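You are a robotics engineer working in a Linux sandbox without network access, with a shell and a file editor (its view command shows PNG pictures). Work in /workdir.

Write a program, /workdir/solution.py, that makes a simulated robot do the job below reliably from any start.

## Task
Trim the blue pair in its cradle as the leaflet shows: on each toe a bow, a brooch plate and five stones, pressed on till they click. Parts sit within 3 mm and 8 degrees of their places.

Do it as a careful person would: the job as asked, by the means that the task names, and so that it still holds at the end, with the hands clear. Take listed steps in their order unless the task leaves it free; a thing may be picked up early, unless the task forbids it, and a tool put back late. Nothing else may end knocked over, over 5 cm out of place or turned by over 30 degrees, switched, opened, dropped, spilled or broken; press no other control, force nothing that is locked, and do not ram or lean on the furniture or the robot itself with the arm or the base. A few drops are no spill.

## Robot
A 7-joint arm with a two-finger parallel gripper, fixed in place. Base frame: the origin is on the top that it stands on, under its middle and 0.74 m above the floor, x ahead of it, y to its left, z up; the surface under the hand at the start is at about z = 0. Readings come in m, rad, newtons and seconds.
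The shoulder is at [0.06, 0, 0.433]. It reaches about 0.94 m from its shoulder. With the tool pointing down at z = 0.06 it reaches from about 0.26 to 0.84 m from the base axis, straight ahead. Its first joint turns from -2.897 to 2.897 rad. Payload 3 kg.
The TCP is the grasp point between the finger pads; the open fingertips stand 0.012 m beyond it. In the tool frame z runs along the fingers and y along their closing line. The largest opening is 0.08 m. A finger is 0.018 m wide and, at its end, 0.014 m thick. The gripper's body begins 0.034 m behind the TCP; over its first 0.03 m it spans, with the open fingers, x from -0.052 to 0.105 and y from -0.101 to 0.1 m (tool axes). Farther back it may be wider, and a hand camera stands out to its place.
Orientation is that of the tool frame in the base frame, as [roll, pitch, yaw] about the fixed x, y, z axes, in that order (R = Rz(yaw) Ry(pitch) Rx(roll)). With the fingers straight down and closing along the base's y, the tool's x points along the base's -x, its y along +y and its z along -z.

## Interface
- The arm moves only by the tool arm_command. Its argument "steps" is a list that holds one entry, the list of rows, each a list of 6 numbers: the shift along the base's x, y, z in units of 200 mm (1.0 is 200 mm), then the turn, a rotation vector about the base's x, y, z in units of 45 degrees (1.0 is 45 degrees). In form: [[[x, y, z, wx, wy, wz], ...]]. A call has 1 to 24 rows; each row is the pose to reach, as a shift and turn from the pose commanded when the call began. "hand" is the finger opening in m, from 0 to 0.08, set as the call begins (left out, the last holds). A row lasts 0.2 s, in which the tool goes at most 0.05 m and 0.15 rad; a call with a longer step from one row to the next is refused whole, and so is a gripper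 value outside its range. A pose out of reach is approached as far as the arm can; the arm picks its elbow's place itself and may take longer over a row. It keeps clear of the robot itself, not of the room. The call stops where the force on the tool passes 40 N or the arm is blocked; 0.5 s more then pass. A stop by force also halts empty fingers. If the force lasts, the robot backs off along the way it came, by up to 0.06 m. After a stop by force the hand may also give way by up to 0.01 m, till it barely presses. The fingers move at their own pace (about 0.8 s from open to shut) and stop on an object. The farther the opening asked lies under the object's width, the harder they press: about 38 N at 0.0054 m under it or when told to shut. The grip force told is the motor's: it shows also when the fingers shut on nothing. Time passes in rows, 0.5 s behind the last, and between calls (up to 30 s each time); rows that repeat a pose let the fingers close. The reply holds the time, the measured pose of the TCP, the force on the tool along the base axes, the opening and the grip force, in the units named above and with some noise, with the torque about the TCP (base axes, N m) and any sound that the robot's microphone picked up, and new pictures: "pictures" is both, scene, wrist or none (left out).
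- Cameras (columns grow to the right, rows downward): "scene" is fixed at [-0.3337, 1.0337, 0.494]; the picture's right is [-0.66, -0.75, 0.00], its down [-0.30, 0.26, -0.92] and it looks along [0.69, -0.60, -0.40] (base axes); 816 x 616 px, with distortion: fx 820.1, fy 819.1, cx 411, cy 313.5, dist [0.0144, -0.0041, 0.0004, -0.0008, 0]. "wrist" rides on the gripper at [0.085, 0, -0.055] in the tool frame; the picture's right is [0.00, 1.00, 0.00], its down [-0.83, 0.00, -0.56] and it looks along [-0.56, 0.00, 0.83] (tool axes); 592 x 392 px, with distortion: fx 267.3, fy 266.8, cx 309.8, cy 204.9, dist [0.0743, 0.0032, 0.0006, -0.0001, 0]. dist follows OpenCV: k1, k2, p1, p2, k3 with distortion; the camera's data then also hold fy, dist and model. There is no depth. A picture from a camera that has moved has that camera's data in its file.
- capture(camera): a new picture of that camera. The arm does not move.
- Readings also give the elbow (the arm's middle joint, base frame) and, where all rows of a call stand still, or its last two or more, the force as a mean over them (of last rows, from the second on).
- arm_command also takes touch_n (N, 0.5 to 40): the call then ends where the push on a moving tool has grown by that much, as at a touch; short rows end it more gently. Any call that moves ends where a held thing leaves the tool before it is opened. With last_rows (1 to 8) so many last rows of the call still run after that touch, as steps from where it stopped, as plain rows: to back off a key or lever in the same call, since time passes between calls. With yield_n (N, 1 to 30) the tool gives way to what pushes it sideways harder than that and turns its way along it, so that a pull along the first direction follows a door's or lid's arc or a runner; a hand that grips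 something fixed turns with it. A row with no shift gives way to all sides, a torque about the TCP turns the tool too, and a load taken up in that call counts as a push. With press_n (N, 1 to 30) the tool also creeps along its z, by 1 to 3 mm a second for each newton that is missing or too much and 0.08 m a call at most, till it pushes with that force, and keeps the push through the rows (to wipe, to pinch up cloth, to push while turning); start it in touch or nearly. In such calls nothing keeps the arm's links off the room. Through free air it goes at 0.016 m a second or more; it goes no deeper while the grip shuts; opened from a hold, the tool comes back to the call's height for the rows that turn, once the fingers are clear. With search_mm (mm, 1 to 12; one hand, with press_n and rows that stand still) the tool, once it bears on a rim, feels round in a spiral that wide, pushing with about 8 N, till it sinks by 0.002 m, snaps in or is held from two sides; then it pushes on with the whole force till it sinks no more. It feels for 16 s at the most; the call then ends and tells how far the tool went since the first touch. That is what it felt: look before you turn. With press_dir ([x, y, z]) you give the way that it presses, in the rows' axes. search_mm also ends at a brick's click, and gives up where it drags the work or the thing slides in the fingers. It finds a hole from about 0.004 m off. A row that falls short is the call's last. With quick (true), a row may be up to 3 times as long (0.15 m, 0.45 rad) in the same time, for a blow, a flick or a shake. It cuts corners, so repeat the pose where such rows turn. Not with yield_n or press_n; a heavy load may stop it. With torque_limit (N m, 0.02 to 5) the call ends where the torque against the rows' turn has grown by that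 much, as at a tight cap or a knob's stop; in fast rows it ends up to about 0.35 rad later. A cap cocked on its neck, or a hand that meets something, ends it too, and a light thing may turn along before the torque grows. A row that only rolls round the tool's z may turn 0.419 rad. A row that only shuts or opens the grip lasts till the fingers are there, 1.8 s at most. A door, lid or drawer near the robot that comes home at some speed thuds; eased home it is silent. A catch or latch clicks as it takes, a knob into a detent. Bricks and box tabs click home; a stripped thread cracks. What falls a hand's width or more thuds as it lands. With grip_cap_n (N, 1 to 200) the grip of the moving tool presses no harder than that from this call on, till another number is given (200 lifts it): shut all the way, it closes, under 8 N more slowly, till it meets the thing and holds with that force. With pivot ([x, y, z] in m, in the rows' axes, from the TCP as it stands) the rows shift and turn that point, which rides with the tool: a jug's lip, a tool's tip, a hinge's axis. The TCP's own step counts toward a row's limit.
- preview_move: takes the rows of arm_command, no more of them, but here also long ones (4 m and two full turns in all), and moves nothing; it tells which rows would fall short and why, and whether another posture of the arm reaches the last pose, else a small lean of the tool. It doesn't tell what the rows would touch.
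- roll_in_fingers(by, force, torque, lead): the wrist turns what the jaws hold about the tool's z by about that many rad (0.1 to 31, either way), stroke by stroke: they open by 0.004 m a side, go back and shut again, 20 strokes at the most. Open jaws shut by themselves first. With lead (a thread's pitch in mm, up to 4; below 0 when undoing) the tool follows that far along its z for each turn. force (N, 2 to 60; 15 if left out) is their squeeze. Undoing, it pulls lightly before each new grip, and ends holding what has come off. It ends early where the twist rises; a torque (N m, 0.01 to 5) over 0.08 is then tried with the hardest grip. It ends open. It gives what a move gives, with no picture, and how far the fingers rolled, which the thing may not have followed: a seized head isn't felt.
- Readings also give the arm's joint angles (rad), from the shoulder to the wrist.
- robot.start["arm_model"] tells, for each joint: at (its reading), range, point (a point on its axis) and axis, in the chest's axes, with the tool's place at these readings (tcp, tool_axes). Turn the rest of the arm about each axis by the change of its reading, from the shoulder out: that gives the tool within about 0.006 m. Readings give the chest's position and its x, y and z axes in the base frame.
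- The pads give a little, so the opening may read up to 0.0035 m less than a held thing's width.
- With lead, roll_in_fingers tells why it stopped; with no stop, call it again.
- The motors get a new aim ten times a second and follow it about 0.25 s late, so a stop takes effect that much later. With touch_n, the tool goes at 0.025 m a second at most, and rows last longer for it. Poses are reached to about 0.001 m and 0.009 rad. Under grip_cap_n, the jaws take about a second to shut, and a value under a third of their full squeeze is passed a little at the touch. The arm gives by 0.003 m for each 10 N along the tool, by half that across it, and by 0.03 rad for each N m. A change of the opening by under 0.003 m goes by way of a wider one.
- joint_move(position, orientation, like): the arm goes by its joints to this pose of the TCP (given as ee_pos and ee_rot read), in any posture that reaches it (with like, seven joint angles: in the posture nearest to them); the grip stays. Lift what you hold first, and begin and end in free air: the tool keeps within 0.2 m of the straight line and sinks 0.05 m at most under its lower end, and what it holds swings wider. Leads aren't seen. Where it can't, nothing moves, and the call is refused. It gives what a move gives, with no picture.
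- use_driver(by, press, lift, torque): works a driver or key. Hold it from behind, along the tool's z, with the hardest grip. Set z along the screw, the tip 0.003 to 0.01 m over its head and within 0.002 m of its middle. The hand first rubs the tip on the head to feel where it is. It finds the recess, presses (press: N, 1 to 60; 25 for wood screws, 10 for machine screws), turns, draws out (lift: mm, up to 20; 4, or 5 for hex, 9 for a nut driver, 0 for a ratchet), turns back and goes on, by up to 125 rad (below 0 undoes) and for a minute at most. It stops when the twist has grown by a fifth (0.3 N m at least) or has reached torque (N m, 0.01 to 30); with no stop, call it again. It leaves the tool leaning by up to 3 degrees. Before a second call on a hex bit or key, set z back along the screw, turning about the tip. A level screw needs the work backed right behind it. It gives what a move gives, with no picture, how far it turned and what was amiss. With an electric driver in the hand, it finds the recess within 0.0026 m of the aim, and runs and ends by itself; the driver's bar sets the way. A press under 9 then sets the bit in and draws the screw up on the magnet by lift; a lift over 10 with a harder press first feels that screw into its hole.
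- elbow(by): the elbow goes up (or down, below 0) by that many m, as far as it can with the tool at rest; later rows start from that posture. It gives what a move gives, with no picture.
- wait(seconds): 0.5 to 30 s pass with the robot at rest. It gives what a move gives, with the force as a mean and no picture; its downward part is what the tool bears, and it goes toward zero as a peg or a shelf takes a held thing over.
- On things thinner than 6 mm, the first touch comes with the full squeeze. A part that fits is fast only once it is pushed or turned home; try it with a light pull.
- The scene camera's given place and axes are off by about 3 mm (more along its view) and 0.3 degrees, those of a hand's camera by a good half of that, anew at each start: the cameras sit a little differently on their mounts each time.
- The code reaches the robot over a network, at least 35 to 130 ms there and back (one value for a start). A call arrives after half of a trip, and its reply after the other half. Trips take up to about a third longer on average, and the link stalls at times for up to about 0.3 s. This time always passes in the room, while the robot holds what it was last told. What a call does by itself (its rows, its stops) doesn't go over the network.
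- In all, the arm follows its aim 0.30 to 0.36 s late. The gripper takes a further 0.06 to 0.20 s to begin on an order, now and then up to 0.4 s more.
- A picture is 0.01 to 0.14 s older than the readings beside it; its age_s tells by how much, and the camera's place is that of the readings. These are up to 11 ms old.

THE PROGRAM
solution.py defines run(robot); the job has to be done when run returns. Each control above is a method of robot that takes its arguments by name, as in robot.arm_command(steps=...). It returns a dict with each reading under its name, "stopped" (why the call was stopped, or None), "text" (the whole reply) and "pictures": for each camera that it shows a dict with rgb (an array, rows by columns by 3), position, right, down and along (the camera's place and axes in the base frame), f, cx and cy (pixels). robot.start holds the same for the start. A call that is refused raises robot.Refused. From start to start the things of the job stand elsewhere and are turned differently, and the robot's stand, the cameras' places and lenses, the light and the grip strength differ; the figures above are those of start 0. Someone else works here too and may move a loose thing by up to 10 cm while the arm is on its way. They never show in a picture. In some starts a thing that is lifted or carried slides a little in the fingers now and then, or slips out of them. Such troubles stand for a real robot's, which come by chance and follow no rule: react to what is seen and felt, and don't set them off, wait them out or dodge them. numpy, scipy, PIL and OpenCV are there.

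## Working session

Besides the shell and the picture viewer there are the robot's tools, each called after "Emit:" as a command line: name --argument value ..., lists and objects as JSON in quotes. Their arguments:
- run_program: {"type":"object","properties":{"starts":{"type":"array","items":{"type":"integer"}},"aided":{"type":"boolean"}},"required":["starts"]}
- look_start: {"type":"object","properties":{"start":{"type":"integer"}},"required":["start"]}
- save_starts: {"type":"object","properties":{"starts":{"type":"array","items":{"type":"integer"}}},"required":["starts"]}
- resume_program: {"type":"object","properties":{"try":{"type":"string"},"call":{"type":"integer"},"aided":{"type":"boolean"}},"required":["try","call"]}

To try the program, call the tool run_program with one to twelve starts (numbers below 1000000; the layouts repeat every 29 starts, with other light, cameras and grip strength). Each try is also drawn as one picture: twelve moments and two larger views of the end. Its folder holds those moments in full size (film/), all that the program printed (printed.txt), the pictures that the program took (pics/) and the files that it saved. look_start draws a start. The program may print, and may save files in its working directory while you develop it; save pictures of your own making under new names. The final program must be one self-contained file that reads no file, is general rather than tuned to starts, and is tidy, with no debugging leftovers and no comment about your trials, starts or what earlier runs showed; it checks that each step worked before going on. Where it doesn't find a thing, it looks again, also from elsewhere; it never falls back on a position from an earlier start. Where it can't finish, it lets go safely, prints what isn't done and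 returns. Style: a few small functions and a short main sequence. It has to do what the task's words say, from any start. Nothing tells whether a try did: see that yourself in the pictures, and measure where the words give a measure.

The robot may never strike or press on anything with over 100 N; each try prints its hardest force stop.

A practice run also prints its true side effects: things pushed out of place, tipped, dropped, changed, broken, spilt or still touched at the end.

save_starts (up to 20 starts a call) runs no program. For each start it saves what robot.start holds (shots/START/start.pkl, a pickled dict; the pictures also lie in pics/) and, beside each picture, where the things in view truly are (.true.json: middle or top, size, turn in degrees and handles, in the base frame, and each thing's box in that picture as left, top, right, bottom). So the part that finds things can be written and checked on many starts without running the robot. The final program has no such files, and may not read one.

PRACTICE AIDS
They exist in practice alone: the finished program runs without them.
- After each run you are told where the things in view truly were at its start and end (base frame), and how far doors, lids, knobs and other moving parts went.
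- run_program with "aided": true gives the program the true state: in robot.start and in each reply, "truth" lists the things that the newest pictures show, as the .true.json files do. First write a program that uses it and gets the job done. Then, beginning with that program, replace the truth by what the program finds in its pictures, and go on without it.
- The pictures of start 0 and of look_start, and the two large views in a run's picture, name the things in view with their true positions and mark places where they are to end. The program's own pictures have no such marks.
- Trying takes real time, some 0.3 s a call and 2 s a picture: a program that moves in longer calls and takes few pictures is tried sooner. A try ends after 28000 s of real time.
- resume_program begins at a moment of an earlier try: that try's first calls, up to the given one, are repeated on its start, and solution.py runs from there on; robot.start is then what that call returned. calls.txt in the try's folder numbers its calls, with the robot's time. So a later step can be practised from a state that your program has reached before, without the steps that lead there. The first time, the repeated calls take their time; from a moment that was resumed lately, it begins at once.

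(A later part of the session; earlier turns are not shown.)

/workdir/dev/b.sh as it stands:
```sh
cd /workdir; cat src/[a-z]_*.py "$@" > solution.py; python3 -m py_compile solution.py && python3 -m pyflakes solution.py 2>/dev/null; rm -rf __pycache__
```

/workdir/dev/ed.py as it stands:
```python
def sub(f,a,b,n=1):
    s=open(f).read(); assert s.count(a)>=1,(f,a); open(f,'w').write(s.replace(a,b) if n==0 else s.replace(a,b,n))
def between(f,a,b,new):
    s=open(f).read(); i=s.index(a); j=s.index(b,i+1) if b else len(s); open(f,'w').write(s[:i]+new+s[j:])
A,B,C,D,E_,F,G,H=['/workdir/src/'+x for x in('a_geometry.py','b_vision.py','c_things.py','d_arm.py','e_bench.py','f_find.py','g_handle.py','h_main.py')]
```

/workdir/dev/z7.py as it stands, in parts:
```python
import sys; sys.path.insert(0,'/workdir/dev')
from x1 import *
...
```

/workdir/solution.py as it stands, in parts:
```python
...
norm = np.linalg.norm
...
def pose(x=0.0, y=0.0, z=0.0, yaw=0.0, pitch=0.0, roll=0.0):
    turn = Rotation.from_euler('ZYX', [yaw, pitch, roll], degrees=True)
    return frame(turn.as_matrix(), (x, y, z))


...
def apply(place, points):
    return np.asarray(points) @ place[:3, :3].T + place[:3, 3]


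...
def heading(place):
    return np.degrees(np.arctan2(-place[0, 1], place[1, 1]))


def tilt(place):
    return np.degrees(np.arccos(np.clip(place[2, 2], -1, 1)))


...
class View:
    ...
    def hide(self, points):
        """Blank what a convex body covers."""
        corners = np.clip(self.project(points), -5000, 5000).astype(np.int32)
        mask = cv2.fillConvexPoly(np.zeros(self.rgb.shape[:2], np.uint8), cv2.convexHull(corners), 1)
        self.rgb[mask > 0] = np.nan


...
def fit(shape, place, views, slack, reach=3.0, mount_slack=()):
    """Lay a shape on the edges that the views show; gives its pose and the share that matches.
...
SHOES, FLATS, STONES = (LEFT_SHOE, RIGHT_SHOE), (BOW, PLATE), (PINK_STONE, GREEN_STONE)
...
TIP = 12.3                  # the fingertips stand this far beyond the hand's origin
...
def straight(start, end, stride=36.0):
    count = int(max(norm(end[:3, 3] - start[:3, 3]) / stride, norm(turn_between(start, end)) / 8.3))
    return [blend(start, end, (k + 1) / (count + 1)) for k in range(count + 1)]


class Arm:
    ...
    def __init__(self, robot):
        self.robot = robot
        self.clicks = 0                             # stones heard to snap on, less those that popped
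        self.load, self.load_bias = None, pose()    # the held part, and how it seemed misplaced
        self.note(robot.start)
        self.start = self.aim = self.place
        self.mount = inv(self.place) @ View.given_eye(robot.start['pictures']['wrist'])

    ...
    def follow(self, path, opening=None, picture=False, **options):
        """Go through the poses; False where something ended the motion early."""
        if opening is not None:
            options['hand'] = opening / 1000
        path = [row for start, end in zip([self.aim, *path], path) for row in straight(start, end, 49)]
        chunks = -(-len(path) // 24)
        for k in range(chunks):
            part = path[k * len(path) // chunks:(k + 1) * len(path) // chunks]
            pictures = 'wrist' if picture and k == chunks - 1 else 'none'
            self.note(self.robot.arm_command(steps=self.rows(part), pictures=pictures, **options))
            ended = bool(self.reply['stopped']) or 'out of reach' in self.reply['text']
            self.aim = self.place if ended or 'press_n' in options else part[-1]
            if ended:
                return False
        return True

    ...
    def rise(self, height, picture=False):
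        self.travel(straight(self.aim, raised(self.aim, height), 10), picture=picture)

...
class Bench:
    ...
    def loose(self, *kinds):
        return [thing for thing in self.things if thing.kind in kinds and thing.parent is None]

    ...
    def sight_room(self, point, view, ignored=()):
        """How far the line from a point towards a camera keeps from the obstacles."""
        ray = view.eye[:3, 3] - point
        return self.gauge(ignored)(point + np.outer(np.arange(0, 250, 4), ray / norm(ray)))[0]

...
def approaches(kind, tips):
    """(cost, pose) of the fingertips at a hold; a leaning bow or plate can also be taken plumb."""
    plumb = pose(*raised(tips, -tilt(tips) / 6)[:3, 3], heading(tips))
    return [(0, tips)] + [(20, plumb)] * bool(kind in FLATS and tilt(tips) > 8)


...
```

```bash
cd /workdir && cat src/e_bench.py src/f_find.py
```

```text
# ---------------------------------------------------------------- moving about the bench

ROOM = Kind('table and robot stand', MAT.shape,
            [box((-2000, 2000), (-2000, 2000), (-50, 0)), box((-210, 155), (-125, 220), (0, 102)),
             pillar(*SHOULDER[:2], 105, (0, 540))])
HEARSAY = 0.36              # score of a thing that is not in sight where it last was
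MARGINS = np.array([0, 4, 8, 14, 24, 34])   # room that a way may keep from the things
STRIDE = 18.5               # between the poses at which a way is checked; a row takes two


class Bench:
    """The arm, the things known to be on the table, and collision-free moves among them."""

    def __init__(self, robot):
        self.arm = Arm(robot)
        self.things = [Thing(ROOM, pose())]
        self.barren = []    # points that have yielded nothing, or nothing more
        self.failed = []    # poses in which the hand got no grip

    def loose(self, *kinds):
        return [thing for thing in self.things if thing.kind in kinds and thing.parent is None]

    def forget(self, things):
        self.things = [thing for thing in self.things if thing not in things]

    def doubts(self, point):
        return sum(norm(spot[:2] - point[:2]) < 15 for spot in self.barren)

    def floor(self, point, trimmings=False):
        """Height of the surface on which something would lie at a point."""
        tops, fixed = [0.0], [thing for thing in self.things if isinstance(thing.parent, Thing)]
        for thing in self.loose(MAT, RACK, CRADLE) + fixed * trimmings:
            boxes = thing.kind.solid
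            under = gaps(boxes, apply(inv(thing.place), point))[0] < 0
            tops += list(thing.place[2, 3] + (boxes[:, 2] + boxes[:, 5])[under])
        return round(float(max(tops)), 1)

    @contextmanager
    def expecting(self, things):
        """Reckon for a while with things that are not there yet."""
        self.things += things
        try:
            yield
        finally:
            self.forget(things)

    def obstacles(self, ignored=()):
        return [thing for thing in self.things
                if thing not in ignored and thing.parent is not self.arm and thing.score > HEARSAY]

    def gauge(self, ignored=(), most=5.0):
        """A function that tells how far points keep from the obstacles: in all, and sideways."""
        solids = [(inv(thing.place), thing.kind.solid) for thing in self.obstacles(ignored)]
        bounds = [apply(thing.place, thing.kind.corners) for thing in self.obstacles(ignored)]
        lows = np.array([corners.min((0, 1)) for corners in bounds]) - 2 * most
        highs = np.array([corners.max((0, 1)) for corners in bounds]) + 2 * most

        def clearance(points):
            least, sideways = most, most
            for k in np.flatnonzero(((points.max(0) > lows) & (points.min(0) < highs)).all(1)):
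                near = points[points[:, 2] < highs[k, 2]]
                near = near[((near > lows[k]) & (near < highs[k])).all(1)]
                if len(near):
                    plan, height = gaps(solids[k][1], apply(solids[k][0], near))
                    least = np.maximum(plan, height).min(initial=least)
                    sideways = plan[height < 0.3].min(initial=sideways)
            return least, sideways
        return clearance

    def sight_room(self, point, view, ignored=()):
        """How far the line from a point towards a camera keeps from the obstacles."""
        ray = view.eye[:3, 3] - point
        return self.gauge(ignored)(point + np.outer(np.arange(0, 250, 4), ray / norm(ray)))[0]

    def relief(self):
        """A function that tells how far points must rise to keep each margin from the obstacles."""
        def cells(points):
            return np.rint(points[:, :2] / 2 + 600).astype(np.int32)

        tops = np.zeros((1200, 1200), np.float32)
        blocks = [corners for thing in self.obstacles()
                  for corners in apply(thing.place, thing.kind.corners)]
        for corners in sorted(blocks, key=lambda corners: corners[:, 2].max()):
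            cv2.fillConvexPoly(tops, cv2.convexHull(cells(corners)), corners[:, 2].max())
        maps = np.dstack([cv2.dilate(tops, np.ones((m + 1, m + 1))) + int(m) for m in MARGINS])

        def rises(points):
            column, row = np.clip(cells(points), 0, 1199).T
            return np.maximum((maps[row, column] - points[:, 2:]).max(0), 0)
        return rises

    def moving_points(self, opening=None, loaded=True):
        """The hand and its load, in the hand's frame."""
        load = self.arm.load_parts() if loaded else ()
        return np.vstack([BODY, *fingers(opening or self.arm.width), *load])

    def courses(self, goal):
        """Corners of the ways to a pose: direct, wide of the base and, with a load, round the toes."""
        start, end = self.arm.polar(self.arm.aim), self.arm.polar(goal)
        detours = [[]]
        if apart(self.arm.aim, goal) > 60 or abs(end[3] - start[3]) > 30:
            detours += [[((start[0] + end[0]) / 2, 450)]] * (int(min(start[1], end[1])) < 400)
            for cradle in self.loose(CRADLE) if self.arm.load else ():
                side = apply(inv(cradle.place), goal[:3, 3])[1]
                front, left, right = (polar(cradle.place @ pose(-165, y))[:2]
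                                      for y in (side, -160, 160))
                detours += [[front], [left], [right], [left, front], [right, front]]
        for detour in detours:
            plan = np.array([start[:2], *detour, end[:2]])
            way = np.cumsum(np.r_[0, norm(np.diff(plan, axis=0) * (7, 1), axis=1) + 1])
            corners = start + np.outer(way / way[-1], end - start)
            corners[:, :2] = plan
            if self.arm.load:
                corners[:, 2] = min(start[2], end[2])
            yield corners

    def route(self, goal, opening=None):
        """Rows that lead to a pose with room to spare; a load is kept low."""
        arm, rises = self.arm, self.relief()
        points = self.moving_points(max(opening or 0, arm.width))
        start, end = arm.polar(arm.aim), arm.polar(goal)

        def headroom(values, margin):
            hand = from_polar(*values)
            lifts = rises(apply(hand, points))
            shortage = np.maximum(margin - MARGINS, 0) + np.maximum(lifts - 280, 0)
            over_shoe = bool(arm.load) and rises(hand[None, :3, 3] * (1, 1, 0))[0] > ALOFT
            k = np.argmin(shortage + lifts / 40)
            return shortage[k] + 6 * over_shoe, values[2] + min(lifts[k], 280)

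        least, best = np.inf, None
        for corners in self.courses(goal):
            line = spaced(corners, STRIDE)
            inward = np.minimum(np.arange(len(line)), np.arange(len(line))[::-1])
            margins = np.minimum(4 + 5 * inward, 24 if arm.load else 34)
            for _ in range(2):
                shortage, line[:, 2] = np.array(list(map(headroom, line, margins))).T
            line[[0, -1], 2] = np.maximum(line[[0, -1], 2], (start[2], end[2]))
            height = ndimage.maximum_filter1d(line[:, 2], 3)
            line[:, 2] = np.minimum(np.maximum.accumulate(height),
                                    np.maximum.accumulate(height[::-1])[::-1])
            cost = (1 + shortage + np.maximum(0, 320 - line[:, 1]) / 25
                    + (line[:, 2] / (80 if arm.load else 400)) ** 2).sum()
            if cost < least:
                least, best = cost, line
        up, down = spaced([start, best[0]], 2 * STRIDE), spaced([best[-1], end], 2 * STRIDE)
        across = spaced([*best[:-1:2], best[-1]], 2.2 * STRIDE)
        climbs, sinks = best[0, 2] > start[2] + 1, best[-1, 2] > end[2] + 1
        rows = [*up[1:]] * int(climbs) + [*across[int(not climbs):]] + [*down] * int(sinks)
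        return [from_polar(*values) for values in rows]

    def withdraw(self):
        """Back away upwards into an easy posture. A wrist that has turned over must lean to rise."""
        arm = self.arm
        rest = from_polar(polar(arm.aim)[0], 450, 330, 45, 0, 0)
        arm.follow(self.route(rest))
        if arm.contorted and arm.place[2, 3] < 240:
            outward = pose(*arm.aim[:3, 3], polar(arm.aim)[0])
            arm.follow([raised(outward @ pose(pitch=-30) @ inv(outward) @ arm.aim, 120)])
        if arm.place[2, 3] > 200:
            arm.reset_posture(rest)

    def go(self, goal, opening=None, picture=False):
        path = self.route(goal, opening)
        if not self.arm.can_follow(path):
            self.withdraw()
            path = self.route(goal, opening)
        self.arm.travel(path, opening, picture)

    def ranked(self, options, least, ample, ignored=(), loaded=False):
        """Those (cost, hand pose, opening) that are in reach and free, the best first.

        The hand must keep the least clearance, and should keep an ample one sideways.
        """
        clearance, queue = self.gauge(ignored, ample), []
        points = cache(lambda opening: self.moving_points(opening, loaded))
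        for number, (cost, hand, _) in enumerate(options):
            if not overreach(hand):
                heappush(queue, (cost + self.arm.effort(hand), number, False))
        while queue:
            cost, number, checked = heappop(queue)
            _, hand, opening = options[number]
            if checked:
                yield cost, hand, opening
                continue
            room, sideways = clearance(apply(hand, points(opening)))
            if room >= least:
                heappush(queue, (cost + 12 * (1 - sideways / ample) ** 2, number, True))

    def choose(self, ranked, purpose):
        """The first of some ranked options that the arm can really take: hand pose and opening."""
        for _, hand, opening in islice(ranked, 12):
            _, radius, _, twist, _, _ = self.arm.polar(hand)
            plain = tilt(hand) < 3 and radius > 350 and EASY_TWIST[0] < twist < EASY_TWIST[1]
            if plain or self.arm.can_follow(self.route(hand)):
                return hand, opening
        raise NoRoom(f'the hand finds no room to {purpose}')

    def look(self, point, height, slant, yaw=None, lean=0, sides=(0,)):
        """The wrist's view of a point from a height above it, a slant off the vertical."""
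        if self.arm.contorted and not self.arm.load:
            self.withdraw()
        options, opening = [], None if self.arm.load else 80
        for turn, tip, extra, side in product(range(0, 360, 15), (0, 12, -12, 25),
                                              (1, 1.25, 1.6, 2.2), sides):
            eye = np.array([-height * np.tan(np.radians(slant)), side, height])
            hand = (pose(*point, (yaw or 0) + turn, tip) @ pose(*extra * eye, pitch=lean)
                    @ pose(*-self.arm.mount[:3, 3]))
            astray = 0 if yaw is None else abs(wrapped(turn)) / 15
            options.append((astray + abs(tip) / 8 + 10 * (extra - 1), hand, opening))
        hand, _ = self.choose(self.ranked(options, 8, 15, loaded=True), 'look')
        self.go(hand, opening, picture=True)
        return self.arm.view()


# ---------------------------------------------------------------- finding things

CLOSE = 100                 # height from which small parts are looked at
ALOFT = 55                  # what lies higher than this lies on a shoe
WORK_AREA = (400, 620)      # about the middle of the mat
STATIONS = list(product((-230, 70), (-340, 0, 340)))


def matches(views, kind, about, reach, least, yaws=None):
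    """Where the views show a kind of thing, as (score, pose, view), the best first."""
    step, yaws = max(kind.step, 3), kind.yaws if yaws is None else yaws
    found = [(score, place, view) for view in views
             for score, place in scan(view, kind.shape, about, reach, step, yaws, least)]
    return sorted(found, key=lambda match: -match[0])


def find(views, kind, about, reach, yaws=None):
    """The pose of the one large thing of a kind."""
    for _, place, _ in matches(views, kind, about, reach, 0.2, yaws)[:3]:
        place, quality = fit(kind.shape, place, views, (10, 10, 0, 2), 2 * kind.step)
        if quality > 0.4:
            return place
    raise Setback(f'the {kind.name} is not in view')


def find_mat(views, about):
    place = find(views, MAT, about, (450, 450))
    return place if place[:2, 0] @ place[:2, 3] > 0 else place @ pose(yaw=180)


def centre_mat(views, place):
    """Slide the mat lengthwise to where it covers most of its own colour."""
    grid, alike = plan_grid(raised(place, MAT_TOP), (170, 960), 8), 0
    for view in views:
        rgb = view.colours(view.project(grid))
        own = np.nanpercentile(rgb[:, 60:-60], 30, axis=(0, 1))
        difference = norm(rgb - rgb.mean(-1, keepdims=True) * own / own.mean(), axis=-1)
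        unlike = difference / 0.2 + np.abs(rgb.mean(-1) - own.mean())
        alike += np.nan_to_num(np.clip(1.5 - unlike / own.mean(), -0.3, 0.7)).sum(0)
    cover = np.convolve(alike, np.ones(972 // 8), 'same')
    return fit(MAT.shape, place @ pose(y=8 * cover.argmax() - 960), views, (10, 10, 0, 2), 16)[0]


def overviews(bench, mat):
    return [bench.look(mat[:3, 3], 600, 5, heading(mat), lean) for lean in (30, 14)]


def views_round(bench, point, height, slant):
    azimuth = polar(pose(*point))[0]
    return [bench.look(point, height, slant, azimuth + twist) for twist in (-70, 45, 160)]


def towards_camera(view, point, rise):
    """The point that is so much higher on the same line of sight."""
    ray = view.eye[:3, 3] - point
    return point + ray * rise / ray[2]


def note_lead(bench, kind, score, place, view):
    """Note a match as a loose thing, unless something known holds that spot or hides it."""
    point = place[:3, 3]
    floor = bench.floor(point)
    middle = towards_camera(view, point, floor + 0.7 * kind.height * (kind in STONES) - point[2])
    if bench.sight_room(np.r_[middle[:2], floor + 5], view) > 3.5:
        doubt = bench.doubts(middle) + (kind in STONES and floor > MAT_TOP)
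        bench.things.append(Thing(kind, pose(*middle[:2], floor, heading(place)), None,
                                  score * 0.3 ** doubt))


def take_stock(bench, views):
    """Replace what is known of the loose things by what some wide views show."""
    for thing in bench.loose(MAT, LEAFLET):
        thing.seen_at(fit(thing.kind.shape, thing.place, views, (3, 3, 0, 0.3), 8)[0])
    mat, cradle = bench.loose(MAT)[0].place, bench.loose(CRADLE)[0]
    place = find(views, CRADLE, raised(mat, MAT_TOP), WORK_AREA)
    if np.abs(place - cradle.place).max() > 6 or abs(angles(inv(place) @ cradle.place)[0]) > 2:
        cradle.seen_at(place)
    earlier = [thing for thing in bench.loose(*FLATS, *STONES) if thing.score >= HEARSAY]
    bench.forget(bench.loose(RACK, *SHOES, *FLATS, *STONES))
    for kinds, level, most in ((SHOES, 9, 1), ([RACK], 9, 1), ([BOW], 18, 2), ([PLATE], 18, 2)):
        found = [(kind, *match) for kind in kinds
                 for match in matches(views, kind, raised(mat, level), WORK_AREA, 0.4)]
        for kind, *match in sorted(found, key=lambda match: -match[1]):
            known = sum(thing.kind is kind for thing in bench.things)
            if known < most + sum(thing.score < 0.3 for thing in bench.loose(kind)):
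                note_lead(bench, kind, *match)
    for kind, colour, weight in ((GREEN_STONE, GREEN, 1), (PINK_STONE, PINK, 1),
                                 (PINK_STONE, GOLD, 0.4)):
        found = [(weight * score, place, view) for view in views
                 for score, place in spots(view, colour, raised(mat, 18), WORK_AREA, 0.25 / weight)]
        for match in sorted(found, key=lambda match: -match[0]):
            note_lead(bench, kind, *match)
    for thing in earlier:
        if all(norm(thing.middle - seen.middle) > 20 or seen.score < HEARSAY
               for seen in bench.loose(thing.kind)):
            bench.things.append(Thing(thing.kind, thing.place, None, HEARSAY))


def survey(bench, closely=False):
    mat = bench.loose(MAT)[0].place
    if closely:
        views = [bench.look(apply(mat, (x, y, MAT_TOP)), 330, 15, lean=12) for x, y in STATIONS]
    else:
        views = overviews(bench, mat)
    take_stock(bench, views)


def calibrate(bench):
    """Find how the wrist camera really sits, by looking at the cradle from three sides."""
    arm, cradle = bench.arm, bench.loose(CRADLE)[0]
    views = views_round(bench, cradle.middle, 190, 30)
    place = cradle.place
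    for reach in (7, 2):
        place, quality = fit(CRADLE.shape, place, views, (5, 5, 0.5, 2), reach,
                             mount_slack=(3, 3, 3, 0.3, 0.3, 0.3))
    if quality < 0.45:
        raise Setback('the cradle was not seen clearly')
    cradle.seen_at(place)
    bench.barren += [*apply(place, STICKERS)]
    arm.mount = inv(arm.place) @ views[-1].eye


def bearing(arm):
    """A guess at the work's azimuth: between the hand's start and where the room's camera aims."""
    eye = View.given_eye(arm.robot.start['pictures']['scene'])
    aim = apply(eye, (0, 0, -eye[2, 3] / eye[2, 2]))
    return (polar(arm.start)[0] + polar(pose(*aim))[0]) / 2


def explore(bench, attempt):
    """Find the mat, the leaflet, the cradle and the parts."""
    azimuth = bearing(bench.arm) + (0, 35, -35)[attempt % 3]
    ahead = pose(*SHOULDER[:2], yaw=azimuth) @ pose(380)
    mat = find_mat([bench.look(ahead[:3, 3], 650, 3, azimuth, 26)], ahead)
    for _ in range(2):
        guess, views = mat, overviews(bench, mat)
        mat = centre_mat(views, find_mat(views, guess))
        if apart(mat, guess) < 40:
            break
    leaflet = find(views[1:], LEAFLET, mat @ pose(200), (40, 400), yaws=[0])
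    cradle = find(views, CRADLE, raised(mat, MAT_TOP), WORK_AREA)
    bench.things[1:] = [Thing(MAT, mat), Thing(LEAFLET, leaflet), Thing(CRADLE, cradle)]
    take_stock(bench, views)
    calibrate(bench)
    survey(bench)


def sightings(bench, view, kinds, point, reach):
    """The loose small parts that a close view shows about a point, the clearest first."""
    def levels(centre, spread):
        return {bench.floor(centre + (x, y, 0), trimmings)
                for x, y in product((-spread, 0, spread), repeat=2)
                for trimmings in {False, bool(point[2] > ALOFT)}}

    found = []
    for kind, level in product(kinds, levels(point, reach / 2) | levels(point, 5)):
        for shape, yaws, rest in [(kind.shape, kind.yaws, pose()), *kind.fallen]:
            for score, place in scan(view, shape, pose(*point[:2], level), (reach, reach),
                                     kind.step / 1.5, yaws, 0.5, close=True)[:4]:
                place, quality = fit(shape, place, [view], (2, 2, 0, 8), 2.5)
                wary = level > ALOFT or bench.doubts(place[:3, 3])
                if score + quality > (1.5 if wary else 1.15) and level in levels(place[:3, 3], 4):
                    found.append(Thing(kind, place @ rest, None, score + quality))
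    distinct = [thing for thing in bench.things if thing.kind in kinds and thing.parent]
    for thing in sorted(found, key=lambda thing: -thing.score):
        if (bench.sight_room(thing.middle + (0, 0, 5), view, bench.loose(*kinds)) > -3 and
                all(norm(thing.middle - seen.middle) > 1.8 * thing.kind.radius for seen in distinct)):
            distinct.append(thing)
    return [thing for thing in distinct if thing.parent is None]


def examine_small(bench, lead):
    """Put what a close look shows in the place of a lead and of its neighbours.

    Off the mat, where unknown things may stand, the hand keeps high until a part has shown.
    """
    kinds, point = STONES if lead.kind in STONES else [lead.kind], lead.middle
    for height in [1.7 * CLOSE] * (bench.floor(point) < MAT_TOP) + [CLOSE]:
        view = bench.look(point, height, 20)
        for thing in bench.loose(MAT, RACK):
            thing.seen_at(fit(thing.kind.shape, thing.place, [view], (1.5, 1.5, 0, 0.2), 4)[0])
        found = sightings(bench, view, kinds, point, 40)
        if not found:
            break
    bench.forget([thing for thing in bench.loose(*kinds) if norm(thing.middle - point) < 33
                  or any(norm(thing.middle - seen.middle) < 18 for seen in found)])
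    bench.things += found
    return [thing for thing in found if norm(thing.middle - point) < 25]


def leaning_pose(views, kind, point):
    """The pose, at any height and tilt, that fits a part best near a point, and how well."""
    seeds = [pose(*towards_camera(view, place[:3, 3], rise), heading(place), pitch, roll)
             for _, place, view in matches(views, kind, pose(*point), (80, 80), 0.25)[:5]
             for rise in (-10, 0, 10, 20)
             for pitch, roll in ((0, 0), (30, 0), (-30, 0), (0, 30), (0, -30))]
    fits = [(pose(*point), 0)] + [fit(kind.shape, seed, views, (5, 5, 5, 8, 12, 12), 7)
                                  for seed in seeds]
    return max((fit(kind.shape, place, views, (3, 3, 3, 5, 8, 8), 4)
                for place, _ in nlargest(8, fits, key=itemgetter(1))), key=itemgetter(1))


def examine_flat(bench, lead):
    """Like examine_small; a bow or plate that does not lie level is looked at from three sides."""
    kind, found = lead.kind, examine_small(bench, lead)
    if any(thing.score > 1.55 for thing in found):
        return found
    point = np.r_[lead.middle[:2], max(bench.floor(lead.middle) + 12, lead.middle[2] - 12)]
    views = views_round(bench, point, 140, 12)
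    for view, thing in product(views, bench.things):
        for corners in thing.kind.corners if thing.kind is kind and thing.parent else ():
            view.hide(apply(thing.place, corners))
    place, quality = leaning_pose(views, kind, point)
    if quality < 0.55 or tilt(place) > 50:
        return found
    bench.forget([thing for thing in bench.loose(kind) if apart(thing.place, place) < 25])
    bench.things.append(Thing(kind, place, None, 1 + quality))
    return bench.things[-1:]


def askew(bench, part):
    """How far a bow or plate is turned on its post."""
    return wrapped(4 * (heading(part.place) - heading(bench.loose(CRADLE)[0].place))) / 4


def check_host(bench, host, views):
    """Measure where the cradle, or a part on it, is."""
    shape = np.vstack([host.kind.shape] + [moved(thing.kind.shape, thing.local)
                                           for thing in bench.things
                                           if thing.parent is host and thing.kind in STONES])
    on_post = host.kind in FLATS
    yaws = np.array([-8, 0, 8]) - askew(bench, host) if on_post else [0]
    place, quality = max((fit(shape, host.place @ pose(yaw=yaw), views, (2, 2, 0, 1 + 3 * on_post), 4)
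                          for yaw in yaws), key=itemgetter(1))
    if quality < 0.3:
        raise Setback(f'the {host.kind.name} is not where it was')
    if host.kind is not CRADLE or apart(place, host.place) > 1.5:
        host.seen_at(place)


def inspect(bench, host):
    if host.kind is CRADLE:
        view = bench.look(host.middle, 220, 20)
    else:
        view = bench.look(np.r_[host.place[:2, 3], bench.floor(host.place[:3, 3], True) - 10],
                          CLOSE, 18)
    check_host(bench, host, [view])


def shoe_views(bench, place):
    return [bench.look(apply(place, (55, 0, 45)), 150, slant, heading(place)) for slant in (22, 38)]


def fit_shoe(views, kind, place):
    found = matches(views, kind, place, (25, 25), 0.4, yaws=range(-16, 17, 2))
    place = fit(kind.shape, found[0][1] if found else place, views, (4, 4, 4, 3, 3, 2), 6)[0]
    return fit(kind.shape, place, views, (2, 2, 2, 2, 2, 2))


def examine_shoe(bench, lead):
    """Put what a close look shows in the place of a lead: which shoe it is and how it stands."""
    views = shoe_views(bench, lead.place)
    fits = {kind: fit_shoe(views, kind, lead.place) for kind in SHOES}
    kind = max(SHOES, key=lambda kind: fits[kind][1] + 0.05 * (kind is lead.kind))
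    place, quality = fits[kind]
    if quality < 0.5:
        return []
    for other in bench.loose(kind):
        other.kind = lead.kind
    floors = {bench.floor(apply(place, (x, y, 0))) for x, y in ((0, -25), (0, 25), (158, 0))}
    level = fit(kind.shape, pose(*place[:2, 3], max(floors), heading(place)), views, (3, 3, 0, 2), 5)
    lead.kind, lead.local = kind, level[0] if len(floors) == 1 and level[1] > quality - 0.15 else place
    return [lead]


def locate(bench, kind):
    """A loose part of a kind, as a close look has just shown it."""
    def promise(thing):
        if thing.kind is not kind:
            return 0.5 * thing.score * (thing.score < 0.7)
        return min(thing.score, 0.7) + (thing.place[2, 3] > ALOFT)

    examine = examine_shoe if kind in SHOES else examine_flat if kind in FLATS else examine_small
    for _ in range(5):
        leads = bench.loose(*STONES) if kind in STONES else bench.loose(kind)
        lead = max(leads, default=None,
                   key=lambda thing: promise(thing) - abs(polar(thing.place)[1] - 480) / 2000)
        if lead is None or promise(lead) == 0:
            break
        found = examine(bench, lead)
        for thing in found:
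            if thing.kind is kind:
                return thing
        if not found:
            bench.barren.append(lead.place[:3, 3])
            bench.forget([lead])
            if lead.score > 0.5:
                break
    raise Setback(f'no {kind.name} was found')
```

```bash
cd /workdir && cat src/g_handle.py src/h_main.py
```

```text
# ---------------------------------------------------------------- handling parts

LEANS = (0, 8, -8, 15, -15, 22, -22, 32, 45)
NUDGES = ((0, 0), (0.3, 1.1), (0.3, -1.1), (1.5, 0), (-1.5, 0), (0, 2.2), (0, -2.2), (0.3, 0))


def grip_at(lean):
    """The hand's pose with its fingertips at the origin, leaning about their closing line."""
    hand = pose(pitch=lean)
    contact, lowest = apply(hand, [(np.clip(lean / 4, -9, 9), 0, -TIP), (9 * np.sign(lean), 0, -TIP)])
    return pose(-contact[0], 0, -lowest[2]) @ hand


def makeshift(grip):
    """A part that is held by its heel, by a wing or aslant can only be moved aside."""
    return grip[0, 3] > 115 or abs(grip[1, 3]) > 25 or abs(grip[2, 1]) > 0.1


def seat_options(bench, part, grip, site, width, least=-1.0):
    """The ways to bring a part to its site with the hand at a given pose on the part."""
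    hands = [site @ turn @ grip for turn in part.kind.turns if not makeshift(grip)]
    options = [(0, hand, min(width + 5, 80)) for hand in hands if tilt(hand) < 35]
    return bench.ranked(options, least, ample=4, ignored=[part])


def uprighting_lean(held):
    """The hand's lean in which what it holds stands most upright."""
    return min(range(-22, 46), key=lambda lean: tilt(pose(pitch=lean) @ held))


def approaches(kind, tips):
    """(cost, pose) of the fingertips at a hold; a leaning bow or plate can also be taken plumb."""
    plumb = pose(*raised(tips, -tilt(tips) / 6)[:3, 3], heading(tips))
    return [(0, tips)] + [(20, plumb)] * bool(kind in FLATS and tilt(tips) > 8)


def pick_options(bench, part, site=None):
    """Grips on a part; those that cannot seat it at the site without a new grip cost more."""
    kind, place, options = part.kind, part.place, []
    upright, holds, turns = bool(kind not in STONES or tilt(place) < 20), list(kind.holds), kind.turns
    if kind in STONES:
        holds = holds * upright + [(1, pose(x, 0, 1.8), *holds[0][2:]) for x in (0, 3, -3)]
    if not upright:
        lowest = max(apply(place, skin(kind.solid, 3))[:, 2].min(), bench.floor(part.middle))
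        place = pose(*part.middle[:2], lowest, np.degrees(np.arctan2(place[1, 2], place[0, 2])))
        turns = [pose(), pose(yaw=180)] if tilt(part.place) < 135 else turns
    for (cost, tips, width, steepest), lean in product(holds, LEANS):
        if abs(lean) > steepest:
            continue
        grip, onward = grip_at(lean), 0
        if upright and site is not None:
            onward = next(seat_options(bench, part, tips @ grip, site, width, 0.3), [20])[0]
        for extra, there in [way for turn in turns for way in approaches(kind, place @ turn @ tips)]:
            hand = there @ grip
            if not upright:
                held = inv(hand) @ part.place
                onward = tilt(pose(pitch=uprighting_lean(held)) @ held) / 2
            failures = sum(np.abs((hand - other)[:3] * (15, 15, 15, 1)).max() < 2.5
                           for other in bench.failed)
            total = cost + extra + tilt(hand) / 5 + onward + 4 * failures
            options += [(total + haste, hand, min(width + slack, 80))
                        for slack, haste in ((15, 0), (7, 2))]
    return options


def let_go(bench):
    """Open the fingers, and leave what they held where it is."""
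    arm = bench.arm
    arm.open_up()
    arm.load.hand_to(None)
    arm.load = None


def see_load(arm):
    """How the held part sits in the hand's frame by the latest picture."""
    part = arm.load
    seeming = part.place @ arm.load_bias
    grip = inv(seeming) @ arm.place
    pivot = pose(*grip[:3, 3], heading(grip))
    roll = 3 if part.kind in SHOES else 0.5
    slack = (0.6, 1, 3) if part.kind in STONES else (3, 1, 3, 1, 4, roll)
    near, far = (fit(moved(part.kind.shape, inv(pivot)), seeming @ pivot, [arm.view(blanked=False)],
                     slack, reach) for reach in (1.5, 5))
    place, quality = far if far[1] > near[1] + 0.1 else near
    if quality < 0.3:
        raise Setback(f'the {part.kind.name} is not between the fingers as it should be')
    return inv(arm.place) @ place @ inv(pivot) @ inv(arm.load_bias)


def check_load(arm):
    """Follow the held part if it has slid since it was gripped; tells whether it has."""
    part = arm.load
    local = see_load(arm)
    points = part.kind.shape[:, :3]
    slid = norm(apply(local, points) - apply(part.local, points), axis=1).mean()
    if slid > 0.7 + part.kind.radius / 80 or abs(angles(inv(part.local) @ local)[2]) > 1.5:
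        part.local = local
    return part.local is local


def close_on(arm, kind, hand):
    """Go down round a part and shut the fingers on it."""
    opening = arm.width
    if not arm.feel_to(hand, 4, stride=2 if arm.contorted else 4):
        arm.ease()
        if arm.place[2, 3] > hand[2, 3] + 2:
            raise Setback(f'the fingers met something above the {kind.name}')
        hand = raised(hand, max(0, arm.place[2, 3] + 1 - hand[2, 3]))
    arm.home_in(hand, weights=(0, 0, 1.3), tries=6)
    arm.grip(0, picture=True)
    if not 4 < opening - arm.width < 20:
        arm.grip(min(opening, 80))
        raise Setback(f'the fingers did not close on the {kind.name}')


def take_hold(bench, part, site=None):
    """Grip a part where it is; gives the pose that the hand aimed at."""
    arm, kind = bench.arm, part.kind
    ranked = bench.ranked(pick_options(bench, part, site), least=0.3, ample=5, ignored=[part])
    hand, opening = bench.choose(ranked, f'grip the {kind.name}')
    hindrance = min(bench.relief()(apply(hand, bench.moving_points(opening)))[1], 60)
    margin = 12 + 0.25 * kind.radius + 8 * (kind is GREEN_STONE or bool(part.parent))
    hover = raised(hand, max(margin, hindrance))
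    bench.go(hover, opening, picture=kind in SHOES)
    if kind in SHOES and fit(kind.shape, part.place, [arm.view()], (2, 2, 1, 1), 4)[1] < 0.3:
        raise Setback(f'the {kind.name} is not where it was')
    arm.home_in(hover)
    bench.failed.append(hand)
    close_on(arm, kind, hand)
    bench.failed.pop()
    return hand


def pick(bench, part, site=None):
    arm, hand = bench.arm, take_hold(bench, part, site)
    grip, miss = inv(part.place) @ hand, inv(arm.place) @ hand
    part.local = pose(miss[0, 3], 0, miss[2, 3], pitch=angles(miss)[1]) @ inv(grip)
    part.parent, arm.load, arm.load_bias = arm, part, pose()
    if tilt(part.place) < 20 and not makeshift(grip):
        arm.load_bias = inv(part.local) @ see_load(arm)
    arm.rise(25)


def due_place(bench, part):
    """Where a bow or plate belongs: square on a shoe that stands in the middle of its play."""
    cradle, place = bench.loose(CRADLE)[0].place, part.place @ pose(yaw=-askew(bench, part))
    post = min((cradle @ slot for slot in SHOE_SLOTS), key=lambda post: apart(post, place))
    return frame(place[:3, :3], (*post[:2, 3], place[2, 3]))


def set_true(bench, part, lift):
    """Lift a bow or plate a little on its post and take it to its due place, with the shoe."""
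    arm, due = bench.arm, raised(due_place(bench, part), lift)
    take_hold(bench, part)
    hand = due @ inv(part.place) @ arm.aim
    arm.follow(straight(arm.aim, hand) + [hand] * 2)
    arm.home_in(hand, tries=1)
    arm.open_up()
    arm.rise(40)


def free_spots(bench):
    """The ways to stand the held part on the mat as upright as can be, with room for a new grip."""
    arm, part, mat = bench.arm, bench.arm.load, bench.loose(MAT)[0].place
    points, middle = bench.moving_points(), apply(inv(arm.place), part.middle)
    border, dislike_of_way = (5, 0.03) if part.kind in SHOES else (25, 0.005)
    lean, options = uprighting_lean(part.local), []
    for yaw in range(0, 360, 30):
        hand = pose(yaw=yaw, pitch=lean)
        hand[:3, 3] = *-apply(hand, middle)[:2], MAT_TOP + 3 - apply(hand, points)[:, 2].min()
        reach = np.abs(apply(hand, np.vstack(arm.load_parts()))[:, :2]).max(0) + border
        for spot in plan_grid(mat, (190, 486) - reach, 28).reshape(-1, 3):
            there = pose(*spot, heading(mat)) @ hand
            cost = abs(polar(there)[1] - 470) / 40 + dislike_of_way * apart(there, arm.place)
            options.append((cost, there, arm.width + 10))
    for option in bench.ranked(options, 1.5, 30, loaded=True):
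        new_grip = option[1] @ part.local @ part.kind.holds[0][1] @ grip_at(0)
        if part.kind not in SHOES or any(bench.ranked([(0, new_grip, 65)], 8, 10)):
            yield option


def set_down(bench):
    arm, part = bench.arm, bench.arm.load
    hand, _ = bench.choose(free_spots(bench), f'set the {part.kind.name} down')
    bench.go(raised(hand, 12))
    arm.feel_to(raised(hand, -8), 2)
    let_go(bench)
    arm.rise(40)
    yaw = heading(part.place) if tilt(part.place) < 45 else 0
    part.local = pose(*part.place[:2, 3], MAT_TOP, yaw)


def lodge(arm, kind, hand):
    """Lower a shoe between its pegs and into its socket, feeling about if it bears beside them."""
    for nudge in NUDGES:
        if any(nudge):
            arm.rise(hand[2, 3] + kind.travel + 3 - arm.aim[2, 3])
            arm.travel([raised(hand @ pose(*nudge), kind.travel + 3)])
        arm.feel_to(raised(hand @ pose(*nudge), -5), 2)
        if arm.place[2, 3] < hand[2, 3] + 3:
            return
    raise Setback(f'the {kind.name} did not go into the cradle')


def press_on(arm, kind, hand):
    """Go down onto post or pin and push. If the part bears beside it, try anew, then feel round."""
    def proud():
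        return arm.place[2, 3] - hand[2, 3]

    def home():
        return arm.clicks > clicks if kind in STONES else proud() < 1.5

    def perched():
        return proud() > kind.travel - 2.5 and not home()

    clicks = arm.clicks
    arm.feel_to(raised(hand, -6), 2.5)
    for _ in range(3):
        if perched():
            arm.travel([raised(hand, proud() + 3)])
            arm.feel_to(raised(hand, -6), 2.5)
    if not home():
        arm.press(5)
    if perched():
        arm.press(10, search_mm=3)
    if not home():
        arm.press(kind.push)
    if not home():
        arm.ease()
        raise Setback(f'the {kind.name} did not go home')
    if norm(arm.force) > 9:
        arm.ease(keep=4)


def push_home(bench, stone):
    """Press on a stone that sits on its pin or post, with the tips of the shut fingers."""
    arm, kind = bench.arm, stone.kind
    options = [(abs(x), stone.place @ turn @ pose(x, 0, kind.height + TIP + 1), 2)
               for turn, x in product(kind.turns, (0, 6, -6))]
    ranked = bench.ranked(options, least=0.3, ample=5, ignored=[stone])
    hand, opening = bench.choose(ranked, f'press on the {kind.name}')
    bench.go(raised(hand, 12), opening)
    arm.feel_to(raised(hand, -5), 2.5)
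    arm.press(kind.push)
    arm.rise(40)


def seat(bench, site):
    """Bring the held part to its site, press it home and let go."""
    arm, kind = bench.arm, bench.arm.load.kind
    for _ in range(3):
        ranked = seat_options(bench, arm.load, inv(arm.load.local), site, arm.width)
        hand, _ = bench.choose(ranked, f'seat the {kind.name}')
        hover = raised(hand, kind.travel + 6)
        bench.go(hover, picture=True)
        if not check_load(arm):
            break
    arm.home_in(hover)
    (lodge if kind in SHOES else press_on)(arm, kind, hand)
    let_go(bench)


# ---------------------------------------------------------------- the job

ATTEMPTS = 9
CREEP = 1.8                 # how far a toe may be left from the middle of its play


@dataclass(eq=False)
class Step:
    name: str
    kind: Kind
    host: object = None     # the step whose part this one's goes on
    slot: np.ndarray = None
    part: Thing = None

    @property
    def site(self):
        return self.host.part.place @ self.slot


def leaflet_steps(cradle):
    """Shoes, bows, brooch plates, pink stones, centre stones."""
    shoes = [Step(kind.name, kind, cradle, slot) for kind, slot in zip(SHOES, SHOE_SLOTS)]
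    bows = [Step(f'bow on the {shoe.name}', BOW, shoe, pose(z=45)) for shoe in shoes]
    plates = [Step(f'brooch plate on the {bow.host.name}', PLATE, bow, pose(z=6)) for bow in bows]
    stones = [Step(f'{kind.name} on the {plate.host.host.name}', kind, plate, pose(x, y, 3))
              for kind, places in ((PINK_STONE, PINS), (GREEN_STONE, [(0, 0)]))
              for plate in plates for x, y in places]
    return shoes + bows + plates + stones


def next_step(bench, steps):
    """The first open step. Of two shoes, the one nearer to the cradle, unless it lacks room."""
    def rank(step):
        for shoe in bench.loose(step.kind):
            options = pick_options(bench, shoe, step.site)
            cost = next(bench.ranked(options, 0.3, 5, ignored=[shoe]), [np.inf])[0]
            return cost > 20, norm(shoe.middle - step.host.part.middle)
        return True, np.inf

    pending = [step for step in steps if step.part is None]
    return min((step for step in pending if step.kind in SHOES), key=rank, default=pending[0])


def hemmed_in(bench, stone, shoes):
    """Whether shoes in the cradle would leave the hand a much worse way to a stone, or none."""
    def best_cost():
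        return next(bench.ranked(options, 0.3, 8, ignored=bench.loose(*STONES)), [np.inf])[0]

    options = pick_options(bench, stone)
    cost = best_cost()
    with bench.expecting(shoes):
        return best_cost() > cost + 6


def move_aside(bench, lead, expected):
    """Put a stone where it is in the way of nothing, nor of some things that are expected."""
    for stone in examine_small(bench, lead)[:1]:
        pick(bench, stone)
        with bench.expecting(expected):
            set_down(bench)


def make_room(bench, shoes, attempt):
    """Before the shoes go in, move the stones that these would hem in."""
    with bench.expecting(shoes):
        if bench.arm.load:
            set_down(bench)
    if attempt:
        survey(bench)
    for lead in bench.loose(*STONES):
        near = lead in bench.things and apart(lead.place, shoes[0].parent.place) < 270
        if near and lead.score > 0.25 and hemmed_in(bench, lead, shoes):
            move_aside(bench, lead, shoes)


def pick_out(bench, part, site):
    """Pick a part, or else move the nearest of the stones that crowd it."""
    try:
        pick(bench, part, site)
    except NoRoom:
        crowd = [stone for stone in bench.obstacles([part]) if stone in bench.loose(*STONES)
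                 and apart(stone.place, part.place) < 70]
        if not crowd:
            raise
        move_aside(bench, min(crowd, key=lambda stone: apart(stone.place, part.place)), [])


def fetch(bench, kind, site):
    """Take a part of a kind in a grip that can seat it."""
    arm = bench.arm
    for _ in range(4):
        if arm.load is None:
            part = locate(bench, kind)
            bench.barren += [part.middle] * (kind in STONES)
            pick_out(bench, part, site)
        if arm.load:
            if any(seat_options(bench, arm.load, inv(arm.load.local), site, arm.width)):
                return arm.load
            set_down(bench)
    raise Setback(f'the {kind.name} could not be gripped so that it can be seated')


def misplacement(kind, site, place):
    """Distance and turn of a pose from a site, in shares of what is put up with."""
    turned = min(norm(turn_between(site @ turn, place)) for turn in kind.turns)
    most = (3.2, 2.3) if kind in SHOES else (2.8, 30 if kind in STONES else 7)
    return max(norm(site[:3, 3] - place[:3, 3]) / most[0], turned / most[1])


def verify_shoe(bench, shoe, step):
    """The pose of a shoe that was let go of, if it stands in its place."""
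    bench.arm.rise(90)
    views = shoe_views(bench, shoe.place)
    place, quality = fit_shoe(views, shoe.kind, shoe.place)
    check_host(bench, step.host.part, views)
    if quality > 0.4 and misplacement(shoe.kind, step.site, place) < 1:
        return fit(shoe.kind.shape, step.site, views, (3, 3, 0, 2), 4)[0]
    return None


def verify_trimming(bench, part, step):
    """The pose of a trimming that was let go of, if a first or second look shows it in its place."""
    kind = part.kind
    turn = min(kind.turns, key=lambda turn: norm(turn_between(step.site @ turn, part.place)))
    bench.arm.rise(50, picture=True)
    for again in (False, True):
        view = bench.look(part.middle, CLOSE, 15) if again else bench.arm.view()
        if again:
            with suppress(Setback):
                check_host(bench, step.host.part, [view])
        site = step.site @ turn
        place, quality = fit(kind.shape, site, [view], (2, 2, 0, 5), 4)
        if quality > 0.4 and misplacement(kind, site, place) < 1:
            return site if kind in STONES else place
    return None


def do_step(bench, steps, attempt):
    arm = bench.arm
    if arm.load and (attempt % 2 == 0 or arm.load.kind in SHOES):
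        set_down(bench)
    if attempt and not arm.load:
        survey(bench, closely=attempt % 3 == 2)
    step = next_step(bench, steps)
    inspect(bench, step.host.part)
    part = fetch(bench, step.kind, step.site)
    seat(bench, step.site)
    place = (verify_shoe if step.kind in SHOES else verify_trimming)(bench, part, step)
    if place is None:
        raise Setback(f'the {step.kind.name} does not sit in its place')
    part.parent = step.host.part
    part.seen_at(place)
    step.part = part


def straighten(bench, parts, lift, limit, attempt):
    """Put right the bows, plates and shoes that have turned or crept as the stones went on."""
    for _ in range(3):
        true = True
        for part in parts:
            inspect(bench, part)
            creep = apart(part.place, due_place(bench, part)) if part.kind is PLATE else 0
            if abs(askew(bench, part)) > limit + attempt / 4 or creep > CREEP + attempt / 8:
                set_true(bench, part, lift)
                true = False
        if true:
            return
    raise Setback('a bow, plate or shoe stays out of true')


def firm_up(bench, stones, attempt):
    """If a stone was heard to pop loose, press on each, the latest first, until it clicks again."""
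    for stone in stones[::-1]:
        if bench.arm.clicks < len(stones):
            push_home(bench, stone)
    if bench.arm.clicks < len(stones) and attempt == 0:
        raise Setback('a stone that came loose has not clicked again')


def recover(bench):
    """Get clear of whatever the hand has met, and note a part that it has lost."""
    arm = bench.arm
    arm.ease()
    if arm.lost_load:
        part, arm.load = arm.load, None
        part.hand_to(None)
        part.local[2, 3] = bench.floor(part.middle, trimmings=True)
    arm.follow(straight(arm.aim, raised(arm.aim, 25), 8))
    if arm.contorted or not arm.load:
        bench.withdraw()


def retire(bench, attempt):
    if bench.arm.load:
        set_down(bench)
    bench.withdraw()


def persist(bench, action, *arguments):
    """Try something until it works; tells whether it has."""
    troubles = Setback, bench.arm.robot.Refused
    for attempt in range(ATTEMPTS):
        try:
            action(bench, *arguments, attempt)
            return True
        except troubles as trouble:
            print(f'Setback: {trouble}')
        with suppress(*troubles):
            recover(bench)
    return False


def trim(bench, steps):
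    """Take the steps. Before and after the centre stones, see that all sits square and fast."""
    for stage, lift, limit in ((steps[:-2], 1.2, 3.5), (steps, 0.0, 5.0)):
        while any(step.part is None for step in stage):
            if not persist(bench, do_step, stage):
                return [step.name for step in steps if step.part is None]
        parts = [step.part for step in stage]
        true = persist(bench, straighten, parts[2:6], lift, limit)
        persist(bench, firm_up, parts[6:])
    fast = bench.arm.clicks >= len(parts[6:])
    return ['setting the parts true'] * (not true) + ['fastening a stone'] * (not fast)


def run(robot):
    bench, cradle = Bench(robot), Step('cradle', CRADLE)
    steps = leaflet_steps(cradle)
    undone = [step.name for step in steps]
    if persist(bench, explore):
        cradle.part = bench.loose(CRADLE)[0]
        persist(bench, make_room, [Thing(step.kind, step.slot, cradle.part) for step in steps[:2]])
        undone = trim(bench, steps)
    persist(bench, retire)
    print('Not done: ' + ', '.join(undone) if undone else 'Both shoes are trimmed.')
```

```bash
cd /workdir && cp -r src src_035 && cat > /tmp/e.py <<'EOF'
import sys; sys.path.insert(0,'/workdir/dev')
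from ed import *
sub(B,"""        mask = cv2.fillConvexPoly(np.zeros(self.rgb.shape[:2], np.uint8), cv2.convexHull(corners), 1)
        self.rgb[mask > 0] = np.nan
""","""        mask = np.zeros(self.rgb.shape[:2], np.uint8)
        cv2.fillConvexPoly(mask, cv2.convexHull(corners), 1)
        self.rgb[mask > 0] = np.nan
""")
sub(D,"# stones heard to snap on, less those that popped","# stones heard to snap on, less any that popped")
sub(D,"""        path = [row for start, end in zip([self.aim, *path], path) for row in straight(start, end, 49)]
""","""        legs = zip([self.aim, *path], path)
        path = [row for start, end in legs for row in straight(start, end, 49)]
""")
sub(E_,'"""Corners of the ways to a pose: direct, wide of the base and, with a load, round the toes."""','"""Corners of the ways to a pose: direct, wide of the base and, loaded, round the toes."""')
sub(E_,'"""Back away upwards into an easy posture. A wrist that has turned over must lean to rise."""','"""Back away upwards into an easy posture. A wrist that has turned over leans to rise."""')
sub(F,"""        if (bench.sight_room(thing.middle + (0, 0, 5), view, bench.loose(*kinds)) > -3 and
                all(norm(thing.middle - seen.middle) > 1.8 * thing.kind.radius for seen in distinct)):
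            distinct.append(thing)
""","""        alone = all(norm(thing.middle - seen.middle) > 1.8 * thing.kind.radius for seen in distinct)
        if alone and bench.sight_room(thing.middle + (0, 0, 5), view, bench.loose(*kinds)) > -3:
            distinct.append(thing)
""")
sub(F,"""    place, quality = max((fit(shape, host.place @ pose(yaw=yaw), views, (2, 2, 0, 1 + 3 * on_post), 4)
                          for yaw in yaws), key=itemgetter(1))
""","""    slack = (2, 2, 0, 4 if on_post else 1)
    place, quality = max((fit(shape, host.place @ pose(yaw=yaw), views, slack, 4) for yaw in yaws),
                         key=itemgetter(1))
""")
sub(F,"""    level = fit(kind.shape, pose(*place[:2, 3], max(floors), heading(place)), views, (3, 3, 0, 2), 5)
    lead.kind, lead.local = kind, level[0] if len(floors) == 1 and level[1] > quality - 0.15 else place
""","""    level = pose(*place[:2, 3], max(floors), heading(place))
    level, match = fit(kind.shape, level, views, (3, 3, 0, 2), 5)
    lead.kind, lead.local = kind, level if len(floors) == 1 and match > quality - 0.15 else place
""")
sub(G,"""    contact, lowest = apply(hand, [(np.clip(lean / 4, -9, 9), 0, -TIP), (9 * np.sign(lean), 0, -TIP)])
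""","""    contact, lowest = (apply(hand, (x, 0, -TIP)) for x in (np.clip(lean / 4, -9, 9),
                                                           9 * np.sign(lean)))
""")
sub(G,"""    kind, place, options = part.kind, part.place, []
    upright, holds, turns = bool(kind not in STONES or tilt(place) < 20), list(kind.holds), kind.turns
""","""    kind, place, options = part.kind, part.place, []
    holds, turns = list(kind.holds), kind.turns
    upright = bool(kind not in STONES or tilt(place) < 20)
""")
sub(G,"""        for extra, there in [way for turn in turns for way in approaches(kind, place @ turn @ tips)]:
""","""        ways = [way for turn in turns for way in approaches(kind, place @ turn @ tips)]
        for extra, there in ways:
""")
sub(H,'"""The pose of a trimming that was let go of, if a first or second look shows it in its place."""','"""The pose of a trimming that was let go of, if one of two looks shows it in its place."""')
EOF
python3 /tmp/e.py && awk 'length>100 {print FILENAME": "FNR": "$0}' src/*.py; diff -r src_035 src | head -90; python3 dev/z7.py 2>&1 | tail -20; sh dev/b.sh; python3 dev/lint.py; tail -5 solution.py
```

```text
diff -r src_035/b_vision.py src/b_vision.py
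76c76,77
<         mask = cv2.fillConvexPoly(np.zeros(self.rgb.shape[:2], np.uint8), cv2.convexHull(corners), 1)
---
>         mask = np.zeros(self.rgb.shape[:2], np.uint8)
>         cv2.fillConvexPoly(mask, cv2.convexHull(corners), 1)
diff -r src_035/d_arm.py src/d_arm.py
85c85
<         self.clicks = 0                             # stones heard to snap on, less those that popped
---
>         self.clicks = 0                             # stones heard to snap on, less any that popped
144c144,145
<         path = [row for start, end in zip([self.aim, *path], path) for row in straight(start, end, 49)]
---
>         legs = zip([self.aim, *path], path)
>         path = [row for start, end in legs for row in straight(start, end, 49)]
diff -r src_035/e_bench.py src/e_bench.py
98c98
<         """Corners of the ways to a pose: direct, wide of the base and, with a load, round the toes."""
---
>         """Corners of the ways to a pose: direct, wide of the base and, loaded, round the toes."""
153c153
<         """Back away upwards into an easy posture. A wrist that has turned over must lean to rise."""
---
>         """Back away upwards into an easy posture. A wrist that has turned over leans to rise."""
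diff -r src_035/f_find.py src/f_find.py
166,167c166,167
<         if (bench.sight_room(thing.middle + (0, 0, 5), view, bench.loose(*kinds)) > -3 and
<                 all(norm(thing.middle - seen.middle) > 1.8 * thing.kind.radius for seen in distinct)):
---
>         alone = all(norm(thing.middle - seen.middle) > 1.8 * thing.kind.radius for seen in distinct)
>         if alone and bench.sight_room(thing.middle + (0, 0, 5), view, bench.loose(*kinds)) > -3:
233,234c233,235
<     place, quality = max((fit(shape, host.place @ pose(yaw=yaw), views, (2, 2, 0, 1 + 3 * on_post), 4)
<                           for yaw in yaws), key=itemgetter(1))
---
>     slack = (2, 2, 0, 4 if on_post else 1)
>     place, quality = max((fit(shape, host.place @ pose(yaw=yaw), views, slack, 4) for yaw in yaws),
>                          key=itemgetter(1))
271,272c272,274
<     level = fit(kind.shape, pose(*place[:2, 3], max(floors), heading(place)), views, (3, 3, 0, 2), 5)
<     lead.kind, lead.local = kind, level[0] if len(floors) == 1 and level[1] > quality - 0.15 else place
---
>     level = pose(*place[:2, 3], max(floors), heading(place))
>     level, match = fit(kind.shape, level, views, (3, 3, 0, 2), 5)
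>     lead.kind, lead.local = kind, level if len(floors) == 1 and match > quality - 0.15 else place
diff -r src_035/g_handle.py src/g_handle.py
10c10,11
<     contact, lowest = apply(hand, [(np.clip(lean / 4, -9, 9), 0, -TIP), (9 * np.sign(lean), 0, -TIP)])
---
>     contact, lowest = (apply(hand, (x, 0, -TIP)) for x in (np.clip(lean / 4, -9, 9),
>                                                            9 * np.sign(lean)))
40c41,42
<     upright, holds, turns = bool(kind not in STONES or tilt(place) < 20), list(kind.holds), kind.turns
---
>     holds, turns = list(kind.holds), kind.turns
>     upright = bool(kind not in STONES or tilt(place) < 20)
53c55,56
<         for extra, there in [way for turn in turns for way in approaches(kind, place @ turn @ tips)]:
---
>         ways = [way for turn in turns for way in approaches(kind, place @ turn @ tips)]
>         for extra, there in ways:
diff -r src_035/h_main.py src/h_main.py
122c122
<     """The pose of a trimming that was let go of, if a first or second look shows it in its place."""
---
>     """The pose of a trimming that was let go of, if one of two looks shows it in its place."""
[0, 0, 0, 0]
 []
[ 4.2  4.2 59.3 45.   0.  -0. ]
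[  4.2  -4.2  59.3 -45.    0.    0. ]
[  0.    0.   67.3 -30.    0.    0. ]
{'position': [0.49894607538880853, 0.09912791181479837, 0.33], 'orientation': [-3.141592653589793, 0.0, -2.1340886226078615], 'like': [np.float64(0.22210586758448364), 0, 0, 2.5, 0, 0.6, np.float64(-0.7853981633974483)]}
[664.7 325.3  58.   75.    0.    0. ]
the centre stone did not go home
[ 484.4  194.5    9.  -165.     0.     0. ]
[400. 200.  60.  -0.   0.   0.]
long scan 34
long pick_options 28
retire unused {'attempt'}
unused def __init__
unused def __post_init__
unused def __init__
unused def __init__
long route 33
undefined set()
blank runs 0 trailing 0 "se 'Both shoes are trimmed.')\n"
        cradle.part = bench.loose(CRADLE)[0]
        persist(bench, make_room, [Thing(step.kind, step.slot, cradle.part) for step in steps[:2]])
        undone = trim(bench, steps)
    persist(bench, retire)
    print('Not done: ' + ', '.join(undone) if undone else 'Both shoes are trimmed.')
```

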